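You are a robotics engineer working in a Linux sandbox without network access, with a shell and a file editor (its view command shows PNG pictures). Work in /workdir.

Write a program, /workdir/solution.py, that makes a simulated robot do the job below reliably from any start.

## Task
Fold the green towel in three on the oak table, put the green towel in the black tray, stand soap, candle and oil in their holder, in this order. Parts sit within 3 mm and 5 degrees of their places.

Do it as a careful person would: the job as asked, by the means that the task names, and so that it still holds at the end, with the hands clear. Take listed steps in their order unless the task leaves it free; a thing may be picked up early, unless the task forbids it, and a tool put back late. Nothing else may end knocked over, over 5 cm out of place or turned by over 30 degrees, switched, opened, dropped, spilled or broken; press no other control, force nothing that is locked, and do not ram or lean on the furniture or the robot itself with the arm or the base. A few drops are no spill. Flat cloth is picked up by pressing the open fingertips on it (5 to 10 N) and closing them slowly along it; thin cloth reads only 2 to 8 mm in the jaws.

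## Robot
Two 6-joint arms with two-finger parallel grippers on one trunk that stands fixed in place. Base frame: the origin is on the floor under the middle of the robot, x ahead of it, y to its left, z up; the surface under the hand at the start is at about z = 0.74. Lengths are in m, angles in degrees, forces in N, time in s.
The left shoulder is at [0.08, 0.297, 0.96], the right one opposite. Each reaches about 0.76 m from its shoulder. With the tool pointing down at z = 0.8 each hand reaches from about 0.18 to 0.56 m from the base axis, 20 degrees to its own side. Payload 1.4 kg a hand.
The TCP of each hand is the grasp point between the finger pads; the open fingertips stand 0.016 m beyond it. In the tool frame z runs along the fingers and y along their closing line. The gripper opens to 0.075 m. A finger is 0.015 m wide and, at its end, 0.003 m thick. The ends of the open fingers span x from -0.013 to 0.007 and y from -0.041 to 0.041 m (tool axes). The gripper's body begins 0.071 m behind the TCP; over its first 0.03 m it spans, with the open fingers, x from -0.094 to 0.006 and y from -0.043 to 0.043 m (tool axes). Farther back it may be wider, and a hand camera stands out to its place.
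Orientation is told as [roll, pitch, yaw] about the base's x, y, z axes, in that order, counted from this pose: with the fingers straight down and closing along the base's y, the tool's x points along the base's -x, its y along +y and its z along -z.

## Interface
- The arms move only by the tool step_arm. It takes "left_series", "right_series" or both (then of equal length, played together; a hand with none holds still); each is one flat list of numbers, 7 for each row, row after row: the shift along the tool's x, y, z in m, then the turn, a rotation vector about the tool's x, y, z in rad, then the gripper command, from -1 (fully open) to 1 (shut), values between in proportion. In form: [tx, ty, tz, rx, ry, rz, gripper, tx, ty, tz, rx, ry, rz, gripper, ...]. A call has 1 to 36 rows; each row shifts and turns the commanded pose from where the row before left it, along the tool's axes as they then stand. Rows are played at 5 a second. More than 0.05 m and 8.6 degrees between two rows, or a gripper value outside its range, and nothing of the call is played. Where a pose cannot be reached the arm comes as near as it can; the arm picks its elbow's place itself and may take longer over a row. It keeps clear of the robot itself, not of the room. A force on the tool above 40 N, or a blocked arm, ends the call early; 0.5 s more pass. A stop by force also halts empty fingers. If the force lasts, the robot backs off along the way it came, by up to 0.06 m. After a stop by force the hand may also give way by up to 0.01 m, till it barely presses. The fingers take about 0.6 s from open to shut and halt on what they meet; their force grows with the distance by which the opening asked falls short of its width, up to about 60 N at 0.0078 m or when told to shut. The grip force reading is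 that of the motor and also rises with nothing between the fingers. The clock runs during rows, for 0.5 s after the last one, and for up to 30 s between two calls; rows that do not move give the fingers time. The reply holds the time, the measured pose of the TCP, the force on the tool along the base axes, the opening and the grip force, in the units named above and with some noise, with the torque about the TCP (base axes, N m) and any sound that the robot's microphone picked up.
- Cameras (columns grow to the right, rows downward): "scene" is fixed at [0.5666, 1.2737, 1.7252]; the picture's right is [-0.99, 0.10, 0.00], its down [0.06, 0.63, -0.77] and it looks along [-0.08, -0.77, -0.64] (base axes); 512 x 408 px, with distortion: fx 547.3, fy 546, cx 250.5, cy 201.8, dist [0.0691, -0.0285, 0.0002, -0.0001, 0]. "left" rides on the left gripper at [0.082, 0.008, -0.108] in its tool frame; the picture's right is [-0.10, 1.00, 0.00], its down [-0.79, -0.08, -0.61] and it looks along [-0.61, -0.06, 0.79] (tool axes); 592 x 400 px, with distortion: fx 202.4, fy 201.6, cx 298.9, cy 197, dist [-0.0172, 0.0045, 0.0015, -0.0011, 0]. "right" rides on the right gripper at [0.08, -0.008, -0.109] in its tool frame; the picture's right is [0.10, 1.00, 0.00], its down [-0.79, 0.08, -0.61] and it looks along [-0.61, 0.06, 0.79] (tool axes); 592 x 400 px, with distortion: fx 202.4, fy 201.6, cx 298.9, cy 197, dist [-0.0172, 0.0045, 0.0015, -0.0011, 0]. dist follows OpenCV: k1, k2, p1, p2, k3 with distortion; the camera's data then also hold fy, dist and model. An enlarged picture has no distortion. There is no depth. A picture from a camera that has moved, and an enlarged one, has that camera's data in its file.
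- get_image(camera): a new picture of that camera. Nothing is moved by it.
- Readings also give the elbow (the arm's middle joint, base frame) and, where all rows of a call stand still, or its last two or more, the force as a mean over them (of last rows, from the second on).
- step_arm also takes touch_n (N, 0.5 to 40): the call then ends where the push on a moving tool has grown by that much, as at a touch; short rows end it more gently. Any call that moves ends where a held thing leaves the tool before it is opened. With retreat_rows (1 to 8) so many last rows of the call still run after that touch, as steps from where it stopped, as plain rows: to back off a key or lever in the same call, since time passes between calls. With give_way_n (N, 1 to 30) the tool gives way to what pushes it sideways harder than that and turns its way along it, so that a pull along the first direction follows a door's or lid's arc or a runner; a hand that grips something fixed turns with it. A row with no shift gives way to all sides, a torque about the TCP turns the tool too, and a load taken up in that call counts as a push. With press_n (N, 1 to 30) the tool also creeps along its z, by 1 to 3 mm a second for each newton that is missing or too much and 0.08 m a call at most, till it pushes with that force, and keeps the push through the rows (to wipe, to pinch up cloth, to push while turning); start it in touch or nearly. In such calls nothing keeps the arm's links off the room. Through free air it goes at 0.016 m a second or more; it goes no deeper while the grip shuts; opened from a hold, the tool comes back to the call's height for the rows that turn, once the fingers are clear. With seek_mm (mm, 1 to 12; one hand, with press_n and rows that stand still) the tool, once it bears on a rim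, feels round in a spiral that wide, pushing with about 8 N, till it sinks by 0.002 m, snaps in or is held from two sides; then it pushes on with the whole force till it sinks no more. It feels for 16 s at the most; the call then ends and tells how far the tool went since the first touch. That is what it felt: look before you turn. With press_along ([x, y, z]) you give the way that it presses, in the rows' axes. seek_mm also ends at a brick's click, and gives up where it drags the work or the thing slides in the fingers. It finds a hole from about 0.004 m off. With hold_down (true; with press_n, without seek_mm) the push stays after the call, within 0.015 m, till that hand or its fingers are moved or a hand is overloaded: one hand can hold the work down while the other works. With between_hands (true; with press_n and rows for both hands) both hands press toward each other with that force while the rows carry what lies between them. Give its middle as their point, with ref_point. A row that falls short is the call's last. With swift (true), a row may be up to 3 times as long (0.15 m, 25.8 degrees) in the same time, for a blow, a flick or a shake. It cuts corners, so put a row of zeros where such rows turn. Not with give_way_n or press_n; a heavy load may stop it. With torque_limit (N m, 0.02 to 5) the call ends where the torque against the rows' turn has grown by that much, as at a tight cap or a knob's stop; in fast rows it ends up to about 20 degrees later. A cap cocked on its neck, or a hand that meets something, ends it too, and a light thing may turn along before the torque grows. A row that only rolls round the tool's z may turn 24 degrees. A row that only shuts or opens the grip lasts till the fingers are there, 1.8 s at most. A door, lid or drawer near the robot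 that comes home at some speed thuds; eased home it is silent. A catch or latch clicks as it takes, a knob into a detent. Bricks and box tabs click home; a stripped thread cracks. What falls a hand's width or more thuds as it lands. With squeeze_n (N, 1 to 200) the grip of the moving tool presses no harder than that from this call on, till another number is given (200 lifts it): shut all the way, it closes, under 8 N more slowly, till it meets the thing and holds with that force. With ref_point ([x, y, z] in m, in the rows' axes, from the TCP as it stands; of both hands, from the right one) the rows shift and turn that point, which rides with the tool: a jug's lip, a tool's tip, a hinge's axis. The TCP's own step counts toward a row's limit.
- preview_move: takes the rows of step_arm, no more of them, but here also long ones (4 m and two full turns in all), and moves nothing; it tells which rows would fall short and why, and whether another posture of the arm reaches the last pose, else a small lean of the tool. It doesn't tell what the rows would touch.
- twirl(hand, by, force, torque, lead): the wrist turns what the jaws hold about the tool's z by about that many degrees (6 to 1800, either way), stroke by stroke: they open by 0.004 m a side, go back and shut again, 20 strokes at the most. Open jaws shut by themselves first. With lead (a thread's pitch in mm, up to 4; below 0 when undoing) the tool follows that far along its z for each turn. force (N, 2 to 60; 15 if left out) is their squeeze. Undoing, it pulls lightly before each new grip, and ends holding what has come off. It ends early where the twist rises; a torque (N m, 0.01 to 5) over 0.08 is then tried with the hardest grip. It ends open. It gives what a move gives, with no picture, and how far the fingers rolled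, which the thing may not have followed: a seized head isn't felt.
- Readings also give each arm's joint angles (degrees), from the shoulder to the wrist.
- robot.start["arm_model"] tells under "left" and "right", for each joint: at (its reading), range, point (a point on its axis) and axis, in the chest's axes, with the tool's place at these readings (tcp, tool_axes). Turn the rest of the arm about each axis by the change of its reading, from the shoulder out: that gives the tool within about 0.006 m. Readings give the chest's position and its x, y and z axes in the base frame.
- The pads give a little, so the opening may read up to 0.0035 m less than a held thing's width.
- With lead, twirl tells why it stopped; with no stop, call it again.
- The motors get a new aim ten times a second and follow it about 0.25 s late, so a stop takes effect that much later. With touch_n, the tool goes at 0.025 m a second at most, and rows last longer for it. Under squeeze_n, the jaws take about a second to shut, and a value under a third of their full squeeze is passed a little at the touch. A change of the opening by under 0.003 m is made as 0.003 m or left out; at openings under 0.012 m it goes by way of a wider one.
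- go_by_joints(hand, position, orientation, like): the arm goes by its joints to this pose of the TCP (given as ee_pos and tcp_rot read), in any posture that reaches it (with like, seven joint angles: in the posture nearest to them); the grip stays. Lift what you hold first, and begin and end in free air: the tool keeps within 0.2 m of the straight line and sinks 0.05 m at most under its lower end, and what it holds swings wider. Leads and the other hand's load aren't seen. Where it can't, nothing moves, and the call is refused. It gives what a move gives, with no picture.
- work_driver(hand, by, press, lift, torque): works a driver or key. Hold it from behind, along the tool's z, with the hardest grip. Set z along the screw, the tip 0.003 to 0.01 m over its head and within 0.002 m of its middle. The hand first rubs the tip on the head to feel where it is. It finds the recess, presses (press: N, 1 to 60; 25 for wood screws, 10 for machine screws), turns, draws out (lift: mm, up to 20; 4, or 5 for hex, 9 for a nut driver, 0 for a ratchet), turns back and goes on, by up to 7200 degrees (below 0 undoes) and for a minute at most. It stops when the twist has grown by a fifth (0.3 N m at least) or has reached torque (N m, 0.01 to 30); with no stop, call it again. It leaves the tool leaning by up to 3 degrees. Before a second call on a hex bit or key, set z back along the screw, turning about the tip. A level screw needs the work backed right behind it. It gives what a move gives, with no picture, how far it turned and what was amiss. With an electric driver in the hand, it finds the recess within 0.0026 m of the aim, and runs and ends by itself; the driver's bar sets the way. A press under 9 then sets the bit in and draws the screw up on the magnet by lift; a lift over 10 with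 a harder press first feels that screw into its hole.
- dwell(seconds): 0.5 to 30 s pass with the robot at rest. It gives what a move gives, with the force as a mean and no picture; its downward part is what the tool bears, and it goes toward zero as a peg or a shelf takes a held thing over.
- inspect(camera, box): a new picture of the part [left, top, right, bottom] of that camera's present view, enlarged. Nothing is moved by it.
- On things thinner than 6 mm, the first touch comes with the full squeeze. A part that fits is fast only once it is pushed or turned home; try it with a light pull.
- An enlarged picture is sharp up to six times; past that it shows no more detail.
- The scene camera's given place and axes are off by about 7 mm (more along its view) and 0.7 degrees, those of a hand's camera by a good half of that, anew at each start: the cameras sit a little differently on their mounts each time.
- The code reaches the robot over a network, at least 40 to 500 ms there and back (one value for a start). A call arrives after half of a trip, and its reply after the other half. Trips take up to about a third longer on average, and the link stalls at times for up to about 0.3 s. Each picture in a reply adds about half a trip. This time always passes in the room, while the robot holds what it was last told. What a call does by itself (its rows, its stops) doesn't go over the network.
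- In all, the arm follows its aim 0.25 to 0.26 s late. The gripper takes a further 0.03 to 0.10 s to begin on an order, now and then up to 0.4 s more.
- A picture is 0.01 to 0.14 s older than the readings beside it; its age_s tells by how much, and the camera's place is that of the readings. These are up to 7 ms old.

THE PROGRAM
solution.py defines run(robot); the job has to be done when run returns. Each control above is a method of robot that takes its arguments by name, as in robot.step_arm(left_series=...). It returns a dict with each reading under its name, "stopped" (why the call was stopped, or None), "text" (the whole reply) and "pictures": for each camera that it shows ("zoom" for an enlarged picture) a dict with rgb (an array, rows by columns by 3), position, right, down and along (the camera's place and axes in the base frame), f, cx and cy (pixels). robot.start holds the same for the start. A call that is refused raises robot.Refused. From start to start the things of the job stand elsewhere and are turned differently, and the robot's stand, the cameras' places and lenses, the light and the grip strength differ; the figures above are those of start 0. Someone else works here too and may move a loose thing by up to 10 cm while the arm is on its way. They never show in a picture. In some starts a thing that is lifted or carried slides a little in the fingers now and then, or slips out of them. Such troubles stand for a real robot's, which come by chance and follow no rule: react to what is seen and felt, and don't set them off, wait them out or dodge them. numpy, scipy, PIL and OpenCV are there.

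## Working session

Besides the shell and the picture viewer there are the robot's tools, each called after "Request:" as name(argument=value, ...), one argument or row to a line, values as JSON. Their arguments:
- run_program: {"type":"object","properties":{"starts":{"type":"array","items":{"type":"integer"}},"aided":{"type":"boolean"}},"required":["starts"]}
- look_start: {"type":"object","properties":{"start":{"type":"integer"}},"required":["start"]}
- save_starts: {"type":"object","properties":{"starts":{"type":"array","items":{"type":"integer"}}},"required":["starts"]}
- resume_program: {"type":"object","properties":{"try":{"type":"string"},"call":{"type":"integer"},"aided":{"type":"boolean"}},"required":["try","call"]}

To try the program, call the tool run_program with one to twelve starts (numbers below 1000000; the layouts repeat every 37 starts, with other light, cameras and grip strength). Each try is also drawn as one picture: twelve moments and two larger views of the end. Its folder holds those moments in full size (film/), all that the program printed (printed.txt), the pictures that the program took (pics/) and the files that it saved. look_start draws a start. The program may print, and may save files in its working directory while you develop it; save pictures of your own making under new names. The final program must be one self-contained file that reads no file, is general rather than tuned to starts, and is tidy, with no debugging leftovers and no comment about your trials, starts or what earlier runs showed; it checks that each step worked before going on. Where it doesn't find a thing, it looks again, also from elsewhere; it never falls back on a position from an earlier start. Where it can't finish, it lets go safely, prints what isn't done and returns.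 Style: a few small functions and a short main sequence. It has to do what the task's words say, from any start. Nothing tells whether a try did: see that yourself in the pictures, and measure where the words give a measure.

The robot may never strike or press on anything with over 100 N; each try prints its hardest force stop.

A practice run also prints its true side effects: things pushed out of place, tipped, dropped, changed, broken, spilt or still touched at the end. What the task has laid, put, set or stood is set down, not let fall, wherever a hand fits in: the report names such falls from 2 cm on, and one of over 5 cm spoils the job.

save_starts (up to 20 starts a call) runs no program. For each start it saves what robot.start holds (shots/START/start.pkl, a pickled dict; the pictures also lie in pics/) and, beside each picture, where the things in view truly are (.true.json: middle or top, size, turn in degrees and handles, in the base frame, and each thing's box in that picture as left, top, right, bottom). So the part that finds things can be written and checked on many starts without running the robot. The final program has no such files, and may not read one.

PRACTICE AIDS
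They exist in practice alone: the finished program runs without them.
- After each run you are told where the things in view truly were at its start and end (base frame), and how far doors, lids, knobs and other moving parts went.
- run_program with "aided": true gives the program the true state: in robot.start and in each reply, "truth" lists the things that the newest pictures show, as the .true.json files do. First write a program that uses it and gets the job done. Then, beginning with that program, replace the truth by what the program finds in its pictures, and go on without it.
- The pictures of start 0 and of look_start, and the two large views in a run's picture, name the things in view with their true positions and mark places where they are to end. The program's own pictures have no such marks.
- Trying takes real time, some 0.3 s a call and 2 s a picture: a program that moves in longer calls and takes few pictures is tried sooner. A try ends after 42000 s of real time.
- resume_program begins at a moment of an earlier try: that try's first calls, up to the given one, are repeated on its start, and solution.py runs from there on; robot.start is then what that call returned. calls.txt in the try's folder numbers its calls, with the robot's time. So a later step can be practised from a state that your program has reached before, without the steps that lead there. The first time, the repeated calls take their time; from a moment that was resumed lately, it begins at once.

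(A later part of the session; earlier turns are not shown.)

```bash
cd /workdir && cat dev/p8_items.py dev/p9_main.py
```

```text
# ---------------------------------------------------------------- handling the items

GRIP_HEIGHT = {"soap": 0.042, "candle": 0.04, "oil": 0.044}
RING_WIDTH = {"candle": 0.053, "oil": 0.04}
LIFT, SQUEEZE = 0.07, 30
Hold = namedtuple("Hold", "cost T width")
Transfer = namedtuple("Transfer", "cost arm pick place")


def strain(arm, T, opening, obstacles):
    """How awkward a pose is for picking or placing; infinite if it is out of reach or too near to something."""
    if abs(T[2, 1]) > 0.5 or T[2, 2] > -0.4 or not (arm.reaches(T, 7) and arm.reaches(shifted(T, LIFT * UP), 5)):
        return np.inf
    gap = min(clearance(T, opening, obstacles), lowest_point(T) - TABLE + 0.003)
    if gap < 0.004:
        return np.inf
    q, slack = joints_for(arm.shoulder, T)
    return 3 * (1 + T[2, 2] + abs(T[2, 1])) + max(0, 1 - gap / 0.015) + max(0, 1 - slack / 25) + 0.05 * abs(q[5])


def blocks_view(T, point, obstacles):
    """Whether something stands between a hand's camera and a point."""
    sight = np.linspace(point, apply(T, CAMERA_PLACE), 12)[3:]
    return distance.cdist(sight, obstacles).min() < 0.012


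def best_holds(cell, arm, item, T, spare):
    """For each kind of grip, the least awkward hold on an item in some pose, with the jaws so much wider than it."""
    holds, obstacles = {}, cell.obstacles(item)
    obstacles = obstacles[np.argsort(np.linalg.norm(obstacles - T[:3, 3], axis=1))[:700]]
    for yaw, tilt in product(range(0, 360, 90 if item.name == "soap" else 15), range(-90, 140, 5)):
        back = (0.011 if item.name == "soap" else 0.008) * (abs(tilt) > 40)
        grip = pose(GRIP_HEIGHT[item.name] * UP, tool(rad(yaw), rad(tilt))) @ pose(-back * UP)
        width = item.size[1 if yaw % 180 == 0 else 0]
        cost = strain(arm, T @ grip, min(width + spare, WIDEST), obstacles) + 0.7 * (width > 0.05) - min(tilt, 0) / 30
        if cost < holds.get((tilt, width), [np.inf])[0]:
            cost += 0.4 * blocks_view(T @ grip, T[:3, 3], obstacles)
            holds[tilt, width] = min(holds.get((tilt, width), (np.inf,)), Hold(cost, T @ grip, width), key=lambda hold: hold[0])
    return holds


def best_transfer(cell, item, start, goal):
    """The best way to take an item from one pose to another with one grip; None if there is none."""
    choices = []
    for arm in cell.arms:
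        if max(norm(T[:3, 3] - arm.shoulder) for T in (start, goal)) < 0.8:
            picks, places = best_holds(cell, arm, item, start, 0.025), best_holds(cell, arm, item, goal, 0.012)
            choices += [Transfer(picks[kind].cost + 1.5 * places[kind].cost, arm, picks[kind], places[kind])
                        for kind in picks if kind in places]
    return min(choices, key=lambda transfer: transfer.cost, default=None)


def seat_of(cell, item):
    return cell.holder.T @ pose([*SEATS[item.name], PLATE])


def free_places(cell, item, keep_lane_free):
    """Places on the table with room for an item, the handiest first."""
    places = plan_grid(pose([0.4, 0.2, TABLE]), 0.6, 0.03).reshape(-1, 3)
    room = np.minimum(distance.cdist(places[:, :2], np.vstack([cell.obstacles(item), cell.heap])[:, :2]).min(1),
                      -outside(cell.table.T, TABLE_SIZE, places))
    depth = keep_lane_free * np.maximum(intrusion(cell, cell.lane, places) + 0.003, 0)
    good = (room > (item.size[0] / 2 + 0.02 if stands(item) else 0.07)) & (outside(cell.tray.T, TRAY_SIZE, places) > 0) & (depth < 0.05)
    reach = np.min([np.linalg.norm((places - arm.shoulder)[:, :2], axis=1) for arm in cell.arms], axis=0)
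    cost = np.linalg.norm(places - item.middle, axis=1) + 2 * np.abs(reach - 0.4) - 5 * np.minimum(room, 0.085) + 40 * depth
    return [places[i] for i in np.argsort(cost) if good[i] and 0.2 < reach[i] < 0.6][:25]


def way_aside(cell, item, keep_lane_free):
    """A transfer that stands an item on a free place, if possible one from which it can go on to its seat."""
    transfers = []
    for place, yaw in product(free_places(cell, item, keep_lane_free), rad(range(0, 180 if item.name == "soap" else 1, 45))):
        T = upright(place, cell.left.bearing(place) + yaw)
        transfer = best_transfer(cell, item, item.T, T)
        if transfer and best_transfer(cell, item, T, seat_of(cell, item)):
            return transfer
        transfers += [transfer] if transfer else []
        if keep_lane_free and len(transfers) > 11:
            break
    return transfers[0] if transfers else None


def way_round(cell, item):
    """A transfer that lays a fallen item down so that it can be stood up from there."""
    for place, arm, side in product(free_places(cell, item, False), cell.arms, (-1, 1)):
        yaw = arm.bearing(place) + side * np.pi / 2
        if best_transfer(cell, item, lying(item, place, yaw), upright(place, yaw + np.pi / 2)):
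            transfer = best_transfer(cell, item, item.T, lying(item, place, yaw))
            if transfer:
                return transfer
    return None


def grasp(arm, T, width):
    """Go down to a hold and close the jaws on something of a known width."""
    move({arm: [shifted(T, rise * UP) for rise in (0.035, 0.005)]}, step=0.02)
    settle(arm, T, 0.0015)
    if norm((arm.T - T)[:3, 3]) > 0.007:
        raise Failed("the hand does not get down to its hold")
    play({arm: [(arm.read, 0)] * 3}, squeeze_n=SQUEEZE)
    if abs(arm.width - width) > 0.006:
        raise Failed("the fingers close on something else or on nothing")


def pick(cell, item, transfer):
    """Look at an item from just above its hold, and take it; returns its pose in the hand."""
    arm, hold, before = transfer.arm, transfer.pick, item.T
    grip, arm.opening = inverse(before) @ hold.T, WIDEST
    park(arm.other)
    travel({arm: shifted(hold.T, LIFT * UP)}, rest=2)
    view = close_view(cell, arm, item)
    share = sharpen(item, view)
    show_fit(view, [item], 'pick'); log('pick', round(share, 2), (1000 * (item.T - before)[:2, 3]).round(1)); dump(cell, 'pick', view, item) #D
    if share < LEAST_MATCH[item.name] - 0.05 or norm((item.T - before)[:3, 3]) > 0.015:
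        raise Failed(f"the {item.name} is not where it was")
    if item.name != "soap" and item.T[2, 2] > 0.5:
        item.T = pose(item.T[:3, 3], before[:3, :3])
    arm.opening = min(hold.width + 0.025, WIDEST)
    grasp(arm, item.T @ grip, hold.width)
    held = inverse(arm.T) @ item.T
    return shifted(held, [0, -apply(held, GRIP_HEIGHT[item.name] * UP)[1], 0])


def bring(cell, arm, item, held, T):
    """Carry a held item to a pose, low over the table and rising over what is in the way."""
    obstacles = np.vstack([cell.obstacles(item), cell.heap])

    def lifted(U):
        for rise in np.arange(0, 0.2, 0.01):
            V = shifted(U, rise * UP)
            load = apply(V @ held, item.own_skin)
            if (min(load[:, 2].min(), lowest_point(V)) > TABLE + 0.018 and clearance(V, arm.width, obstacles) > 0.012
                    and distance.cdist(load * [1, 1, 0.6], obstacles * [1, 1, 0.6]).min() > 0.018):
                break
        return V

    goal = T @ inverse(held)
    ends = lifted(shifted(arm.T, 0.02 * UP)), lifted(goal)
    move({arm: [shifted(arm.T, 0.015 * UP)]}, step=0.01)
    stations = [lifted(arm.eased(U)) for U in arm.arc(ends[1], ends[0], 24)]
    heights = ndimage.maximum_filter1d([U[2, 3] for U in [ends[0]] + stations], 3)
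    stations = [arm.raised(shifted(U, (z - U[2, 3]) * UP), TABLE) for U, z in zip([ends[0]] + stations, heights)]
    move({arm: stations + [goal]}, step=0.025, rest=2)
    item.T = arm.T @ held


def has_slid(cell, item, before, after):
    """Whether the edges of a held item have shifted between two views from the hand that holds it."""
    shown = ~(after.hidden | hidden_by_items(cell, item, after, 0.008))
    where = after.cover(item.points, 2) & shown
    old, new = (shown * np.minimum(np.linalg.norm(np.gradient(np.log(cv2.merge(view.smooth) + 0.05), axis=(0, 1)), axis=(0, 3)), 0.12)
                for view in (before, after))
    likeness, shift = max((np.corrcoef(old[where], np.roll(new, rows, 0)[where])[0, 1], rows) for rows in range(-12, 13))
    log('load', round(likeness, 2), shift); shot(np.hstack([img8(v.rgb * (0.5 + 0.5 * shown[..., None]))[100:320, 220:380] for v in (before, after)]), 'held') #D
    return likeness < 0.3 or abs(shift) > 2


def look_at_holder(cell, arm):
    """Make sure with a hand's camera, or else the scene camera, that the holder is where it was, and make its pose more exact."""
    before = cell.holder.T
    for camera in (arm, cell.scene):
        view = close_view(cell, camera, cell.holder, 0.02)
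        likeness = fit_holder(cell.holder, view, (0.003, 0.003, 0.003 * (camera is arm), 0.02))
        show_fit(view, [cell.holder], 'seat'); log('holder', round(likeness, 2), (1000 * (cell.holder.T - before)[:3, 3]).round(1), camera.name, 'true', true_error(cell, cell.holder)); dump(cell, 'seat', view, cell.holder) #D
        if likeness > 0.5:
            cell.holder.T = blend(before, cell.holder.T, 0.7 if camera is arm else 1)
            return
        cell.holder.T = before
    raise Failed("the holder is not where it was")


def likeliest_offset(misses):
    """Where the seat most likely is, given the offsets at which an item has landed on its rim."""
    spots = plan_grid(pose(0), 0.008, 0.0005).reshape(-1, 3)
    chance = np.exp(-(spots ** 2).sum(1) / 0.004 ** 2)
    for miss in misses:
        chance *= 1 - 0.9 * np.exp(-((spots - at(miss, 0)) ** 2).sum(1) / 0.0016 ** 2)
    return spots[np.argmax(chance)]


def tap(arm, T):
    """Press a held item down toward a pose, with a wiggle if it catches halfway; returns where it ends, from that pose."""
    press([arm], 4, [0] * 15)
    if 0.003 < (arm.T - T)[2, 3] < 0.007:
        press([arm], 6, [0] * 12, wiggle=0.002)
        log('wiggled') #D
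    return (arm.T - T)[:3, 3]


def feel_in(arm, T):
    """Lower a held item into a pose; where it lands on the rim, lift it and try a little to the side."""
    aim, drift, ends = np.zeros(3), np.zeros(3), []
    for _ in range(20):
        settle(arm, shifted(T, at(aim - drift, 0.019)), 0.0007)
        above = (arm.T - T)[:3, 3]
        ends.append(tap(arm, T))
        log('tap', (1000 * above).round(1), (1000 * ends[-1]).round(1)) #D
        floor = max(0.0035, max(end[2] for end in ends) - 0.0085)
        if ends[-1][2] < floor:
            return
        aim = next((end for end in ends[-3:] if end[2] < floor), likeliest_offset(ends))
        drift += (ends[-1] - above - drift) / min(len(ends) + 0.3, 3)
        move({arm: [shifted(arm.T, 0.016 * UP)]}, step=0.01)
    raise Failed("the item does not go into its seat")


def release(arm):
    set_jaws([arm], min(arm.width + 0.012, WIDEST), 3, squeeze_n=200)
    move({arm: [shifted(arm.T, 0.02 * UP), arm.raised(shifted(arm.T, LIFT * UP), TABLE)]}, step=0.02)


def set_on_table(cell, arm, item, held, T):
    bring(cell, arm, item, held, shifted(T, 0.02 * UP))
    press([arm], 3, [0] * 22)
    item.T = pose(at(apply(arm.T, held[:3, 3]), T[2, 3]), T[:3, :3])
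    release(arm)


def set_aside(cell, item, keep_lane_free):
    transfer = way_aside(cell, item, keep_lane_free) or not stands(item) and way_round(cell, item)
    if not transfer:
        raise Failed(f"the {item.name} is out of reach")
    goal = transfer.place.T @ inverse(transfer.pick.T) @ item.T
    log('ASIDE', item.name, transfer.arm.name, item.T[:2, 3], goal[:2, 3], 'tilt', round(np.degrees(np.arccos(-transfer.place.T[2, 2])))) #D
    set_on_table(cell, transfer.arm, item, pick(cell, item, transfer), goal)


def is_seen(cell, camera, item):
    view = close_view(cell, camera, item)
    show_fit(view, [item], 'placed'); log('SEATED', camera.name, round(top_shows(item, view), 2), true_in_holder(cell, item)); dump(cell, 'placed', view, item) #D
    return top_shows(item, view) > 0.6


def prepare_transfer(cell, item):
    """Set an item down elsewhere, if need be, till one grip takes it to its seat; returns that transfer."""
    for _ in range(4):
        transfer = stands(item) and best_transfer(cell, item, item.T, seat_of(cell, item))
        if transfer:
            return transfer
        set_aside(cell, item, False)
    raise Failed(f"the {item.name} cannot be brought to its seat")


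def stand_in_holder(cell, item):
    transfer = prepare_transfer(cell, item)
    arm, origin = transfer.arm, item.T
    log('PLAN', item.name, arm.name, 'tilt', round(np.degrees(np.arccos(-transfer.place.T[2, 2]))), transfer.place.width, round(transfer.cost, 2)) #D
    place = inverse(cell.holder.T) @ transfer.place.T @ inverse(transfer.pick.T) @ item.T
    held, first_view = pick(cell, item, transfer), arm.look()
    try:
        bring(cell, arm, item, held, shifted(cell.holder.T @ place, 0.04 * UP))
        if has_slid(cell, item, first_view, arm.look()):
            held = held @ pose(-0.012 * UP)
            raise Failed(f"the {item.name} has slid in the fingers")
        look_at_holder(cell, arm)
        feel_in(arm, cell.holder.T @ place @ inverse(held))
    except Exception:
        if abs(arm.width - transfer.pick.width) < 0.006:
            set_on_table(cell, arm, item, held, origin)
        raise
    release(arm)
    item.T = cell.holder.T @ place
    seen = is_seen(cell, arm, item)
    park(arm)
    if not (seen or is_seen(cell, cell.scene, item)):
        raise Failed(f"the {item.name} does not stand in its seat")
    cell.seated[item] = place


def seating_strain(cell, T):
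    """How awkward the worst seat is to fill, with the holder in some pose."""
    poses, costs = {thing: thing.T for thing in cell.things.values()}, []
    cell.holder.T = T
    for item in cell.items:
        item.T = seat_of(cell, item)
        costs.append(min([hold.cost for arm in cell.arms for hold in best_holds(cell, arm, item, item.T, 0.012).values()] + [9]))
    for thing in poses:
        thing.T = poses[thing]
    return norm(np.square(costs)) ** 0.5


def make_room(cell, points):
    """Set aside the items that stand near some points."""
    cell.heap = points[points[:, 2] < TABLE + 0.1]
    try:
        for item in cell.items:
            if distance.cdist(item.skin, points).min() < 0.015:
                set_aside(cell, item, False)
    finally:
        cell.heap = points[:0]


def handy_pose(cell, arm):
    """Where the holder is best filled: where it stood, unless its seats are at the very end of the reach there."""
    home = cell.homes.get(cell.holder, cell.holder.T)
    log('STRAIN', round(seating_strain(cell, home), 2)) #D
    if seating_strain(cell, home) < 2.8:
        return home
    poses = (shifted(home, -way * heading(arm.bearing(home[:3, 3]))) @ upright(0, yaw) for way in (0.04, 0.13) for yaw in rad((0, 20, -20)))
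    return min(poses, key=lambda T: seating_strain(cell, T) + 30 * norm((T - home)[:3, 3]))


def draw_holder_near(cell):
    """Take the holder by a ring and slide it to where it is best filled, if it does not stand there."""
    holder, arm = cell.holder, nearest_arm(cell, cell.holder.middle)
    name = min(RING_WIDTH, key=lambda name: norm(apply(holder.T, [*SEATS[name], 0]) - arm.shoulder))
    T, goal = arm.leaning(apply(holder.T, [*SEATS[name], PLATE + 0.008]), slack=10), handy_pose(cell, arm)
    if T is None or norm((goal - holder.T)[:3, 3]) < 0.02:
        return
    cell.homes.setdefault(holder, holder.T)
    grip = inverse(holder.T) @ T
    make_room(cell, np.vstack([apply(goal, holder.own_skin), apply(goal @ grip, ENVELOPE), apply(T, ENVELOPE)]))
    arm.opening = RING_WIDTH[name] + 0.012
    travel({arm: shifted(T, 0.05 * UP)}, rest=2)
    look_at_holder(cell, arm)
    grasp(arm, holder.T @ grip, RING_WIDTH[name])
    handshot(arm, 'ring') #D
    move({arm: [pose(at(goal[:3, 3], holder.T[2, 3]), goal[:3, :3]) @ grip]}, step=0.008, rest=2)
    release(arm)
    survey(cell, [holder])
    log('DRAWN', (goal - cell.homes[holder])[:2, 3], (holder.T - goal)[:2, 3], np.degrees(turn_between(goal, holder.T))[2], round(seating_strain(cell, holder.T), 2)) #D
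    if norm((goal - holder.T)[:3, 3]) > 0.02:
        raise Failed("the holder has not come along")


def examine(cell, item):
    """Find an item by its colour, and see from close by whether it stands or has fallen over, and how."""
    before = item.middle
    survey(cell, [item], roughly=True)
    arm, views = nearest_arm(cell, item.middle), [close_view(cell, cell.scene, item, 0.06)]
    spot_item(item, look_down(arm, item.middle, 0.2), cell.table)
    views.insert(0, close_view(cell, arm, item, 0.06))
    if fit_fallen(item, views, unit(at(item.middle - before, 0))) < 0.6:
        raise Failed(f"the {item.name} cannot be made out")
    [show_fit(v, [item], 'examine') for v in views]; log('examine', item.name, item.T[:3, 2].round(2), true_error(cell, item)) #D


def find_items(cell, closely):
    """Find the holder and the items that are not in it yet; after trouble, look at those from close by."""
    loose = [item for item in cell.items if item not in cell.seated]
    for item in loose if closely else ():
        examine(cell, item)
    survey(cell, ([] if closely else loose) + [cell.holder])
    log('SURVEY', true_error(cell, cell.holder)) #D
    for item, place in cell.seated.items():
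        item.T = cell.holder.T @ place


# ---------------------------------------------------------------- the job

def clear_lane(cell, failures):
    """Choose where to fold, and set the items that stand there aside."""
    if failures:
        find_items(cell, True)
    plan = find_towel(cell)
    cell.lane, cell.heap = choose_lane(cell), plan.grid[::6, ::6][plan.mask[::6, ::6]] + 0.04 * UP
    log('LANE', cell.lane[:2, 3], round(np.degrees(azimuth(cell.lane[:3, 0])))) #D
    for item in sorted(cell.items, key=lambda item: -item.middle[1]):
        if intrusion(cell, cell.lane, item.middle) > 0:
            set_aside(cell, item, True)
    cell.heap = cell.heap[:0]
    save_state(cell, 'clear') #D


def do_towel(cell, failures):
    """Fold the towel, unless it still lies folded from the last try, and put it in the tray."""
    try:
        plan = find_towel(cell) if cell.folded else None
        cell.folded = cell.folded and is_folded(plan) and outside(cell.tray.T, TRAY_SIZE, plan.outline).min() > 0
        T = plan.box[0] if cell.folded else fold_towel(cell, failures)
        cell.folded = True
        cell.extra['pack'] = T; save_state(cell, 'pack') #D
        draw_tray_out(cell)
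        lay_in_tray(cell, lift_folded(cell, T))
        if not lies_in_tray(cell):
            raise Failed("the towel does not lie folded in the tray")
    except Exception:
        log('TROUBLE', sys.exc_info()[1]); corners(cell, 'fail', [0.45, 0, 0.8], 0.5) #D
        put_down(cell)
        raise


def do_item(cell, failures):
    """Stand the next of the items in the holder."""
    find_items(cell, failures)
    if not cell.seated:
        draw_holder_near(cell)
    stand_in_holder(cell, cell.items[len(cell.seated)])


def put_back(cell, failures):
    """Push the tray and the holder back to where they stood, if they have been slid far from there."""
    def is_away(thing):
        park(*cell.arms)
        if thing is cell.tray:
            tray_has_moved(cell)
        else:
            survey(cell, [thing])
        log('AWAY', thing.name, (thing.T - cell.homes[thing])[:2, 3], np.degrees(turn_between(thing.T, cell.homes[thing]))[2], true_error(cell, thing)) #D
        return norm((thing.T - cell.homes[thing])[:2, 3]) > 0.044 or norm(turn_between(thing.T, cell.homes[thing])) > rad(27)

    for thing in filter(is_away, cell.homes):
        shove(cell, thing, cell.homes[thing])
        if is_away(thing):
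            raise Failed(f"the {thing.name} is not back in its place")


def persist(cell, step, tries):
    """Try a step till it works, opening the hands after each failure; returns whether it has worked."""
    for failures in range(tries):
        try:
            step(cell, failures)
            return True
        except Exception as trouble:
            print("Trouble:", trouble)
            log('FAILED', trouble, [x.name for x in traceback.extract_tb(trouble.__traceback__)][1:]) #D
            set_jaws(cell.arms, WIDEST, squeeze_n=200)
            save_state(cell, 'fail') #D
    return False


def run(robot):
    cell = Cell(robot)
    steps = [(get_bearings, 5, "find the things"), (clear_lane, 10, "make room for the towel"),
             (do_towel, 12, "fold the towel in three and put it in the tray"),
             *((do_item, 12, f"stand the {name} in the holder") for name in ITEMS)]
    while steps and persist(cell, *steps[0][:2]):
        steps.pop(0)
    if not persist(cell, put_back, 7):
        print("Not done: put back what was slid aside")
    persist(cell, lambda cell, failures: park(*cell.arms), 2)
    for _, _, words in steps:
        print("Not done:", words)
```

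```bash
cd /workdir && cat dev/p2_things.py dev/p4_cell.py
```

```text
# ---------------------------------------------------------------- rigid things

HOLDER_SIZE, PLATE = (0.128, 0.109), 0.015
ITEMS = ("soap", "candle", "oil")
SEATS = {"soap": (0.0, 0.0354), "candle": (-0.0282, -0.0208), "oil": (0.033, -0.0206)}
RIMS = {"soap": ((0.0655, 0.0235), 0.0, 0.011), "candle": ((0, 0), 0.0257, 0.011), "oil": ((0, 0), 0.019, 0.014)}
LEAST_MATCH = {"tray": 0.64, "holder": 0.68, "soap": 0.56, "candle": 0.66, "oil": 0.5}


class Thing:
    """A rigid thing: the corners of its convex shape, the pose of the middle of its foot, and what stands in it where."""

    def __init__(self, name, shape, size):
        self.name, self.shape, self.size = name, np.vstack(shape), size
        self.T, self.load = None, {}

    @property
    def middle(self):
        return apply(self.T, self.size[2] / 2 * UP)

    @property
    def points(self):
        return apply(self.T, self.shape)

    @cached_property
    def own_skin(self):
        loop = self.shape[cv2.convexHull(self.shape[:, :2].astype(np.float32), returnPoints=False)[:, 0]] * [1, 1, 0]
        points = along_loop(loop, 0.008)[0]
        walls = [points + z * UP for z in np.arange(self.size[2], 0, -0.015)]
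        return np.vstack(walls if self.name == "tray" else walls + [points / 2 + self.size[2] * UP])

    @property
    def skin(self):
        """Points all over its surface."""
        return apply(self.T, self.own_skin)

    def outline(self, view, T=None):
        """The corners of the shape that form its outline in a view."""
        pixels = view.pixels(apply(self.T if T is None else T, self.shape)).astype(np.float32)
        return self.shape[cv2.convexHull(pixels, returnPoints=False)[:, 0]]

    def blot(self, view, T=None):
        """Centre and area of its outline in a view."""
        return hull_middle(view.pixels(apply(self.T if T is None else T, self.shape)))


def rounded(size, radius, z):
    corners = ring(radius, z, count=20) @ turn(np.pi / 20 * UP).T
    return corners + np.sign(corners) * [size[0] / 2 - radius, size[1] / 2 - radius, 0]


def box(size, edge):
    inner = np.array(size[:2]) - 2 * edge
    return [rectangle(inner, 0), rectangle(inner, size[2])] + [
        rectangle(inner + grown, z) for z in (edge, size[2] - edge) for grown in ((2 * edge, 0), (0, 2 * edge))]


def new_things():
    return {thing.name: thing for thing in (
        Thing("table", [rectangle(TABLE_SIZE)], TABLE_SIZE + (0.0,)),
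        Thing("tray", [rounded(TRAY_SIZE, 0.012, z) for z in (0.002, 0.018)], TRAY_SIZE + (0.022,)),
        Thing("holder", [rectangle(HOLDER_SIZE, PLATE)], HOLDER_SIZE + (0.03,)),
        Thing("soap", box((0.0595, 0.0178, 0.06), 0.002), (0.06, 0.018, 0.06)),
        Thing("candle", [ring(0.0227, 0.001), ring(0.0227, 0.053), ring(0.021, 0.055)], (0.046, 0.046, 0.055)),
        Thing("oil", [ring(0.0165, 0), ring(0.0165, 0.058), ring(0.011, 0.084)], (0.033, 0.033, 0.084)))}


def edge_matches(thing, view, reach):
    """Points on the part of a thing's outline that shows, and the picture's edge near each: pixel, normal, strength."""
    points, ways = along_loop(thing.outline(view), max(thing.size) / 25)
    pixels = view.pixels(apply(thing.T, points))
    ahead = view.pixels(apply(thing.T, points + 1e-3 * ways)) - pixels
    normals = np.column_stack([ahead[:, 1], -ahead[:, 0]]) / (np.linalg.norm(ahead, axis=1, keepdims=True) + 1e-9)
    span = np.clip(reach * view.scale(thing.middle), 2, 60)
    offsets = np.arange(-span - 1, span + 1.01, 0.5)
    lines = pixels[:, None] + offsets[:, None] * normals[:, None]
    values = np.where(view.shows(lines, 1), sample(view.contrast(thing.name), lines), np.nan)
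    drop = np.nan_to_num(values[:, :-4] - values[:, 4:])
    best = np.argmax(drop * (1 - 0.5 * (offsets[2:-2] / span) ** 2), axis=1)
    peak = np.maximum(drop, 0) ** 2 * (np.abs(np.arange(drop.shape[1]) - best[:, None]) <= 3)
    found = pixels + normals * ((peak @ offsets[2:-2]) / (peak.sum(1) + 1e-12))[:, None]
    strength, shown = np.clip(drop[np.arange(len(best)), best] / 0.06, 0, 1), np.isfinite(values).all(1)
    return points[shown], found[shown], normals[shown], strength[shown]


def refine(thing, views, reaches, leeway=(0.05, 0.05, 0, 0, 0, 0.5)):
    """Fit a thing's pose to the edges in some views, within a leeway; returns how much of its outline matches."""
    def gaps(x):
        T = frame @ motion(x * leeway) @ start
        return np.concatenate([((view.pixels(apply(T, points)) - found) * normals).sum(1) / max(reach * scale / 4, 0.5)
                               for view, scale, (points, found, normals, _) in zip(views, scales, matches)])

    frame, scales = pose(thing.middle), [view.scale(thing.middle) for view in views]
    start, x = inverse(frame) @ thing.T, np.zeros(6)
    for reach in reaches:
        matches = [edge_matches(thing, view, reach) for view in views]
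        strength = np.concatenate([match[3] for match in matches])
        x = optimize.least_squares(lambda x: np.r_[gaps(x) * strength, x], x, loss="cauchy", max_nfev=12).x
        thing.T = frame @ motion(x * leeway) @ start
    return float(((np.abs(gaps(x)) < 2) * strength).sum() / max(len(strength), 15))


def best_rectangle(view, thing, filling, yaws, step, allowed=None):
    """Score and pose of the rectangle with the clearest edges, among those that a mask fills well."""
    image, best = view.contrast(thing.name), (-np.inf, None)
    a, b = (round(side / 2 / step) for side in thing.size[:2])
    for yaw in yaws:
        grid = plan_grid(upright([0.5, -0.1, TABLE + thing.shape[:, 2].max()], yaw), 0.8 + a * step, step)
        pixels = view.pixels(grid)
        values = np.where(view.shows(pixels), sample(image, pixels), np.nan)
        score = cv2.blur(sample(filling, pixels), (2 * a + 1, 2 * b + 1))
        for axis, half, length in ((1, a, (1, 2 * b + 1)), (0, b, (2 * a + 1, 1))):
            rise = np.nan_to_num(np.roll(values, -1, axis) - np.roll(values, 1, axis))
            rise = cv2.blur(np.clip(rise / 0.12, -1, 1), length)
            score += (np.roll(rise, half, axis) - np.roll(rise, -half, axis)) / 4
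        if allowed is not None:
            score[~allowed(grid)] = -np.inf
        cell = np.unravel_index(np.argmax(score), score.shape)
        best = max(best, (score[cell], upright(at(grid[cell], TABLE), yaw)), key=lambda entry: entry[0])
    return best


def holder_patterns(holder, T, view, points):
    """How pale points level with the holder's top look in a view, with dull and with glinting rims; NaN: not known."""
    def gaps_along_sight(centre, size, height):
        return np.array([outside(pose([*centre, 0]), size, local + (eye - local) * z / (eye[2] - PLATE))
                         for z in np.linspace(0, height, 6)])

    local, eye = apply(inverse(T), points), apply(inverse(T), view.T[:3, 3])
    gaps = gaps_along_sight((0, 0), HOLDER_SIZE, -PLATE)
    patterns = np.float32([np.where(gaps[0] < 0, 1, np.where(np.abs(gaps.min(0) - 0.007) < 0.007, 0.3, np.nan))] * 2)
    for name, (size, radius, height) in RIMS.items():
        gaps = gaps_along_sight(SEATS[name], size, height) - radius
        patterns[:, (gaps.min(0) < 0.001) & (gaps.max(0) > -0.001)] = 0
        patterns[1, np.abs(gaps[-1]) < 0.0015] = 1.7
    for item in holder.load:
        size, radius, _ = RIMS[item.name]
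        patterns[:, gaps_along_sight(SEATS[item.name], size, item.size[2]).min(0) < radius + 0.001] = np.nan
    return patterns


def spot_holder(holder, view, table):
    """Set the holder's pose from the best match of its pattern on the table; returns whether there is one."""
    middle = np.clip(view.on_plane(view.size / 2, TABLE + PLATE), [0.3, -0.5, 0], [0.8, 0.5, 1])
    grid, tile = (plan_grid(pose(at(middle, TABLE + PLATE)), half, 0.004) for half in (0.9, 0.1))
    pixels, places = view.pixels(grid), plan_grid(pose(at(middle, TABLE)), 0.8, 0.004).reshape(-1, 3)
    image = np.where(view.shows(pixels), sample(view.contrast("stone"), pixels), np.nan)
    image = np.float32(np.nan_to_num(image, nan=0.5) + 0.04 * (np.indices(image.shape).sum(0) % 2))
    on_table, best = outside(table.T, TABLE_SIZE, places) < -0.04, 0.35
    for yaw in rad(range(0, 360, 8)) if holder.T is None else azimuth(holder.T[:3, 0]) + rad(range(-48, 49, 8)):
        for pattern in holder_patterns(holder, upright(at(middle, TABLE), yaw), view, tile):
            score = on_table * cv2.matchTemplate(image, np.nan_to_num(pattern), cv2.TM_CCOEFF_NORMED,
                                                 mask=np.uint8(np.isfinite(pattern))).ravel()
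            if score.max() > best:
                best, holder.T = score.max(), upright(places[score.argmax()], yaw)
    return best > 0.35


def fit_holder(holder, view, leeway):
    """Fit the holder's pattern to a view, within a leeway for x, y, z and yaw; returns how alike they are."""
    def moved(x):
        return start @ upright((x * leeway)[:3], x[3] * leeway[3])

    def likeness(x):
        pixels = view.pixels(apply(moved(x), points))
        values = np.vstack([sample(image, pixels), patterns])
        known = view.shows(pixels) & np.isfinite(values).all(0)
        return np.nan_to_num(np.corrcoef(values[:, known])[0, 1:]).max() if known.sum() > 500 else 0

    def cost(x):
        return 0.002 * x @ x - likeness(x)

    random, image, start, x = np.random.default_rng(0), view.contrast("stone"), holder.T, np.zeros(4)
    points = random.uniform([-0.08, -0.07, PLATE], [0.08, 0.07, PLATE], (5000, 3))
    for spread in (1, 0.3):
        patterns = holder_patterns(holder, holder.T, view, apply(holder.T, points))
        guesses = sorted([x, *(x + spread * random.normal(size=(150, 4)))], key=cost)[:5]
        x = optimize.minimize(cost, x, method="Nelder-Mead", options={"initial_simplex": guesses, "maxfev": 150}).x
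        holder.T = moved(x)
    return likeness(x)


def overlap(a, b):
    return (a & b).sum() / max((a | b).sum(), 1)


def spot_item(item, view, table):
    """Set an item's pose from the best patch of its colour on the table; returns whether there is one."""
    mask = view.mask(item.name) & ~view.hidden
    for pixels in blobs(mask, 4):
        middle = view.on_plane(pixels.mean(0), TABLE + item.size[2] / 2)
        area = len(pixels) / view.scale(middle) ** 2
        if outside(table.T, TABLE_SIZE, middle) < 0 and (0.00003 if item.name == "oil" else 0.0005) < area < 0.008:
            item.T = max((upright(at(middle, TABLE), yaw) for yaw in rad(range(0, 180 if item.name == "soap" else 1, 10))),
                         key=lambda T: overlap(view.cover(apply(T, item.shape)), mask))
            return True
    return False


def lying(item, place, yaw):
    """The pose in which an item lies on the table with its middle at a place and its top toward an azimuth."""
    return upright(at(place, TABLE), yaw + np.pi / 2) @ pose([0, item.size[2] / 2, item.size[1] / 2], turn([np.pi / 2, 0, 0]))


def stands(item):
    return item.T[2, 2] > 0.999 and abs(item.T[2, 3] - TABLE) < 0.001


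def top_shows(item, view):
    """How much of the place where an item's top should be has its colour in a view."""
    top = item.shape[item.shape[:, 2] > item.size[2] - 0.003]
    where = view.cover(apply(item.T, np.vstack([top, top - 0.015 * UP]))) & ~view.hidden
    colour = view.mask("black") & ~view.mask("oil") if item.name == "oil" else view.mask(item.name)
    return colour[where].sum() / max(where.sum(), 50)


def wick_shows(candle, view):
    """Up to one if a view shows the candle's wick where it should be, down to minus one if it does not, zero if it cannot."""
    wick, red = apply(candle.T, [[0, 0, 0.058], [0, 0, 0.062]]), np.uint8(np.clip(5 + 200 * view.smooth[0], 0, 255))
    width = 0.003 * view.scale(wick[0])
    where = view.cover(wick, width)
    if unit(view.T[:3, 3] - wick[0]) @ candle.T[:3, 2] < -0.1 or view.hidden[where].any():
        return 0
    mark = np.abs(red / cv2.medianBlur(red, 2 * int(width) + 3) - 1)[where].max(initial=0)
    return np.clip((mark - 0.1) / 0.07, -1, 1)


def fit_fallen(item, views, way):
    """Fit an item that may stand, have fallen over, most likely along some way, or lean on something."""
    middle, fits = item.middle, []
    poses = [upright(at(middle, TABLE), yaw) for yaw in rad(range(0, 180 if item.name == "soap" else 1, 30))]
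    for item.T in poses + [lying(item, middle, yaw) for yaw in rad(range(0, 360, 30))]:
        for free in (0, 1):
            share = refine(item, views, (0.03, 0.015, 0.008, 0.005), (0.05, 0.05, 0.02 * free, 0.5 * free, 0.5 * free, 0.5))
            share += sum(0.06 * wick_shows(item, view) for view in views if item.name == "candle")
            fits.append((share - 0.12 * free + 0.3 * top_shows(item, views[0]) + 0.05 * item.T[:3, 2] @ (way + UP), item.T))
    item.T = max(fits, key=lambda entry: entry[0])[1]
    return max(fit[0] for fit in fits)


def spot_tray(tray, view, table):
    """Set the tray's pose from its dark rectangle on the table; returns whether it shows."""
    score, T = best_rectangle(view, tray, view.mask("black") * 0.6, rad(np.arange(-90, 90, 6)), 0.01,
                              lambda grid: outside(table.T, TABLE_SIZE, grid) < -0.1)
    if score > 0.55:
        tray.T = T
    return score > 0.55


def sharpen(thing, view, doubt=0.0):
    """Fit a roughly known thing to a close view whose height may be in some doubt; returns how well it matches, at best one."""
    if thing.name == "holder":
        share = fit_holder(thing, view, (0.006, 0.006, doubt, 0.08))
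    else:
        reaches = (0.04, 0.02, 0.012) if thing.name == "tray" else (0.03, 0.015, 0.007, 0.003)
        share = refine(thing, [view], reaches, (0.05, 0.05, doubt, 0, 0, 0.5))
    if doubt:
        thing.T = pose(view.on_plane(view.pixels(thing.T[:3, 3])), thing.T[:3, :3])
    return share


# ---------------------------------------------------------------- the work place

CLEAR = TABLE + 0.13
TRUNK = rectangle(2 * DECK, DECK[2] - 0.01), np.vstack([ring(0.04, DECK[2]), ring(0.04, 1.45)])


class Cell:
    """The robot and what it knows of the things on the table."""

    def __init__(self, robot):
        self.robot = robot
        self.left, self.right = self.arms = Arm(robot, "left"), Arm(robot, "right")
        self.left.other, self.right.other = self.right, self.left
        self.scene = SceneCamera(robot)
        self.things, self.lane, self.heap = new_things(), None, np.zeros((0, 3))
        self.folded, self.homes = False, {}
        self.items = [self.things[name] for name in ITEMS]
        self.table, self.tray, self.holder = (self.things[name] for name in ("table", "tray", "holder"))
        self.seated = self.holder.load

    def obstacles(self, *left_out):
        return np.vstack([thing.skin for thing in self.things.values() if thing not in left_out + (self.table,)])


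def way_to(arm, T):
    """Poses that lead up from the table, across above all things, and down to a pose."""
    start = arm.raised(arm.T, CLEAR)
    return [start] + [arm.eased(arm.raised(station, CLEAR)) for station in arm.arc(arm.raised(T, CLEAR), start)] + [T]


def travel(goals, rest=0):
    move({arm: way_to(arm, T) for arm, T in goals.items()}, step=0.045, rest=rest)


def park(*arms):
    """Take arms out of the way, first apart if they stand close together."""
    if len(arms) == 2 and gap_between({arm: arm.T for arm in arms}) < 0.03:
        move({arm: [shifted(arm.T, [0, 0.035 * arm.side, 0.005])] for arm in arms})
    goals = {arm: arm.parked() for arm in arms if norm(arm.T[:3, 3] - arm.parked()[:3, 3]) > 0.03}
    if goals:
        travel(goals)


def look_down(arm, point, height=0.32):
    """Take a hand over a point of the table, or as near to that as it can, and look at the point."""
    toward = arm.bearing(point)
    for back, aside, lower in sorted(product(np.arange(-0.1, 0.4, 0.03), np.arange(0, 0.2, 0.03), (0, 0.04, 0.08, 0.12)), key=norm):
        place = at(point, TABLE + height - lower) - back * heading(toward) + [0, aside * arm.side, 0]
        T = looking_at(at(point, TABLE), place, toward)
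        if arm.allows(T) and all(arm.allows(U, -20, 0.035) for U in arm.arc(T)[-5:]):
            travel({arm: T}, rest=1)
            return arm.look()
    raise Failed(f"the {arm.name} hand finds no place to look from")


def surroundings(thing, border):
    return (thing.points[:, None] + ring(border, 0, count=8)).reshape(-1, 3)


def hidden_by_robot(cell, view):
    """The pixels of a view that the robot itself may take up."""
    image = view.hidden.astype(np.uint8)
    for part in TRUNK if view.source is cell.scene else ():
        image |= view.cover(part)
    for arm in cell.arms:
        balls = arm.balls(arm.T)[:10 if arm is view.source else None]
        for ball in balls[apply(inverse(view.T), balls[:, :3])[:, 2] > 0.1]:
            middle = np.clip(view.pixels(ball[:3]), -1e4, 1e4).astype(int).tolist()
            cv2.circle(image, middle, int(ball[3] * view.scale(ball[:3])), 1, -1)
    return image > 0


def hidden_by_items(cell, thing, view, border):
    """The pixels of a view in which items may stand before a thing."""
    hidden, eye = np.zeros_like(view.hidden), view.T[:3, 3]
    for item in cell.items:
        before = thing is cell.holder or norm(item.middle - eye) < norm(thing.middle - eye)
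        if before and apply(inverse(view.T), item.middle)[2] > 0:
            hidden |= view.cover(item.points, border * view.scale(item.middle))
    return hidden


def close_view(cell, camera, thing, border=0.03):
    """An enlarged view of a thing, without the parts that the arms or other items hide."""
    view = camera.zoom(camera.look(), surroundings(thing, border))
    view.hidden = hidden_by_robot(cell, view) | hidden_by_items(cell, thing, view, 0.003)
    return view


def spot(cell, thing, view):
    return {"tray": spot_tray, "holder": spot_holder}.get(thing.name, spot_item)(thing, view, cell.table)


def scene_views(cell, view):
    """The scene camera's view and enlarged parts of it that cover the table, each with the whole view."""
    yield view, view
    for y, x in product((0.4, 0.05, -0.35), (-0.17, 0.17)):
        yield cell.scene.zoom(view, apply(cell.table.T, rectangle((0.42, 0.46), 0.03, (x, y)))), view


def nearest_arm(cell, point):
    return min(cell.arms, key=lambda arm: norm(point - arm.shoulder))


def hand_views(cell, first):
    """Views of the whole table from the hands' cameras, beginning at a point."""
    points = apply(cell.table.T, list(product((-0.24, -0.06, 0.12), (0.35, 0.0, -0.35), [0.0])))
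    for point in [first] + sorted(points, key=lambda point: norm(point - first)):
        arm = nearest_arm(cell, point)
        park(arm.other)
        yield (look_down(arm, point),) * 2


def find(cell, thing, overview, roughly):
    """Look for a thing with the scene camera, then with the hands' cameras; returns a close view that it matches well enough."""
    before, large = thing.T, thing is cell.tray
    for part, whole in chain(scene_views(cell, overview), hand_views(cell, (cell.table if before is None else thing).middle)):
        part.hidden = hidden_by_robot(cell, part)
        if spot(cell, thing, part):
            close = whole.source.zoom(whole, surroundings(thing, 0.04))
            close.hidden = hidden_by_robot(cell, close)
            share = sharpen(thing, close, 0.0 if close.source is cell.scene or close.source.errors.any() else 0.012)
            shown = sample(~close.hidden, close.pixels(thing.skin)).mean()
            log('find', thing.name, whole.source.name, round(share, 2), round(shown, 2)); dump(cell, 'find', close, thing) #D
            if (roughly or share >= LEAST_MATCH[thing.name]) and shown > (0.45 if large else 0.8):
                park(*cell.arms)
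                return close
        thing.T = before
    raise Failed(f"the {thing.name} is not to be seen")


def survey(cell, things, roughly=False):
    """Find some things, with the arms out of the way; returns a view of each."""
    park(*cell.arms)
    overview = cell.scene.look()
    return {thing: find(cell, thing, overview, roughly) for thing in things}


def survey_all(cell):
    """Find the table and all things on it; returns a view of each."""
    park(*cell.arms)
    view = cell.scene.look()
    view.hidden = hidden_by_robot(cell, view)
    cell.table.T = best_rectangle(view, cell.table, view.mask("wood") * 0.5, rad(np.arange(-60, 61, 2)), 0.012)[1]
    refine(cell.table, [view], (0.03, 0.015, 0.008))
    cell.left.wall = cell.right.wall = cell.table.T @ pose([TABLE_SIZE[0] / 2, 0, 0])
    return {cell.table: view, **survey(cell, [cell.tray, cell.holder] + cell.items)}


def tour(cell, arm):
    """Views of the things from many poses of one hand."""
    views = []
    for T in tour_poses(arm, cell.things):
        travel({arm: T}, rest=1)
        views.append(arm.look())
    park(arm)
    return views


def get_bearings(cell, failures):
    """Find all things, and calibrate the arms and cameras on them while none of them moves."""
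    for camera in (*cell.arms, cell.scene) if failures else ():
        camera.errors, cell.holder.T = 0 * camera.errors, None
    misfit = calibrate(survey_all(cell), [tour(cell, arm) for arm in cell.arms], cell.things)
    places = {thing: thing.middle for thing in [cell.tray, cell.holder] + cell.items[:2]}
    survey_all(cell)
    log("misfit", misfit, [round(1000 * norm(thing.middle - place)) for thing, place in places.items()]) #D
    if misfit > 1 or any(norm(thing.middle - place) > 0.012 for thing, place in places.items()):
        raise Failed("the cameras' views do not agree")
```

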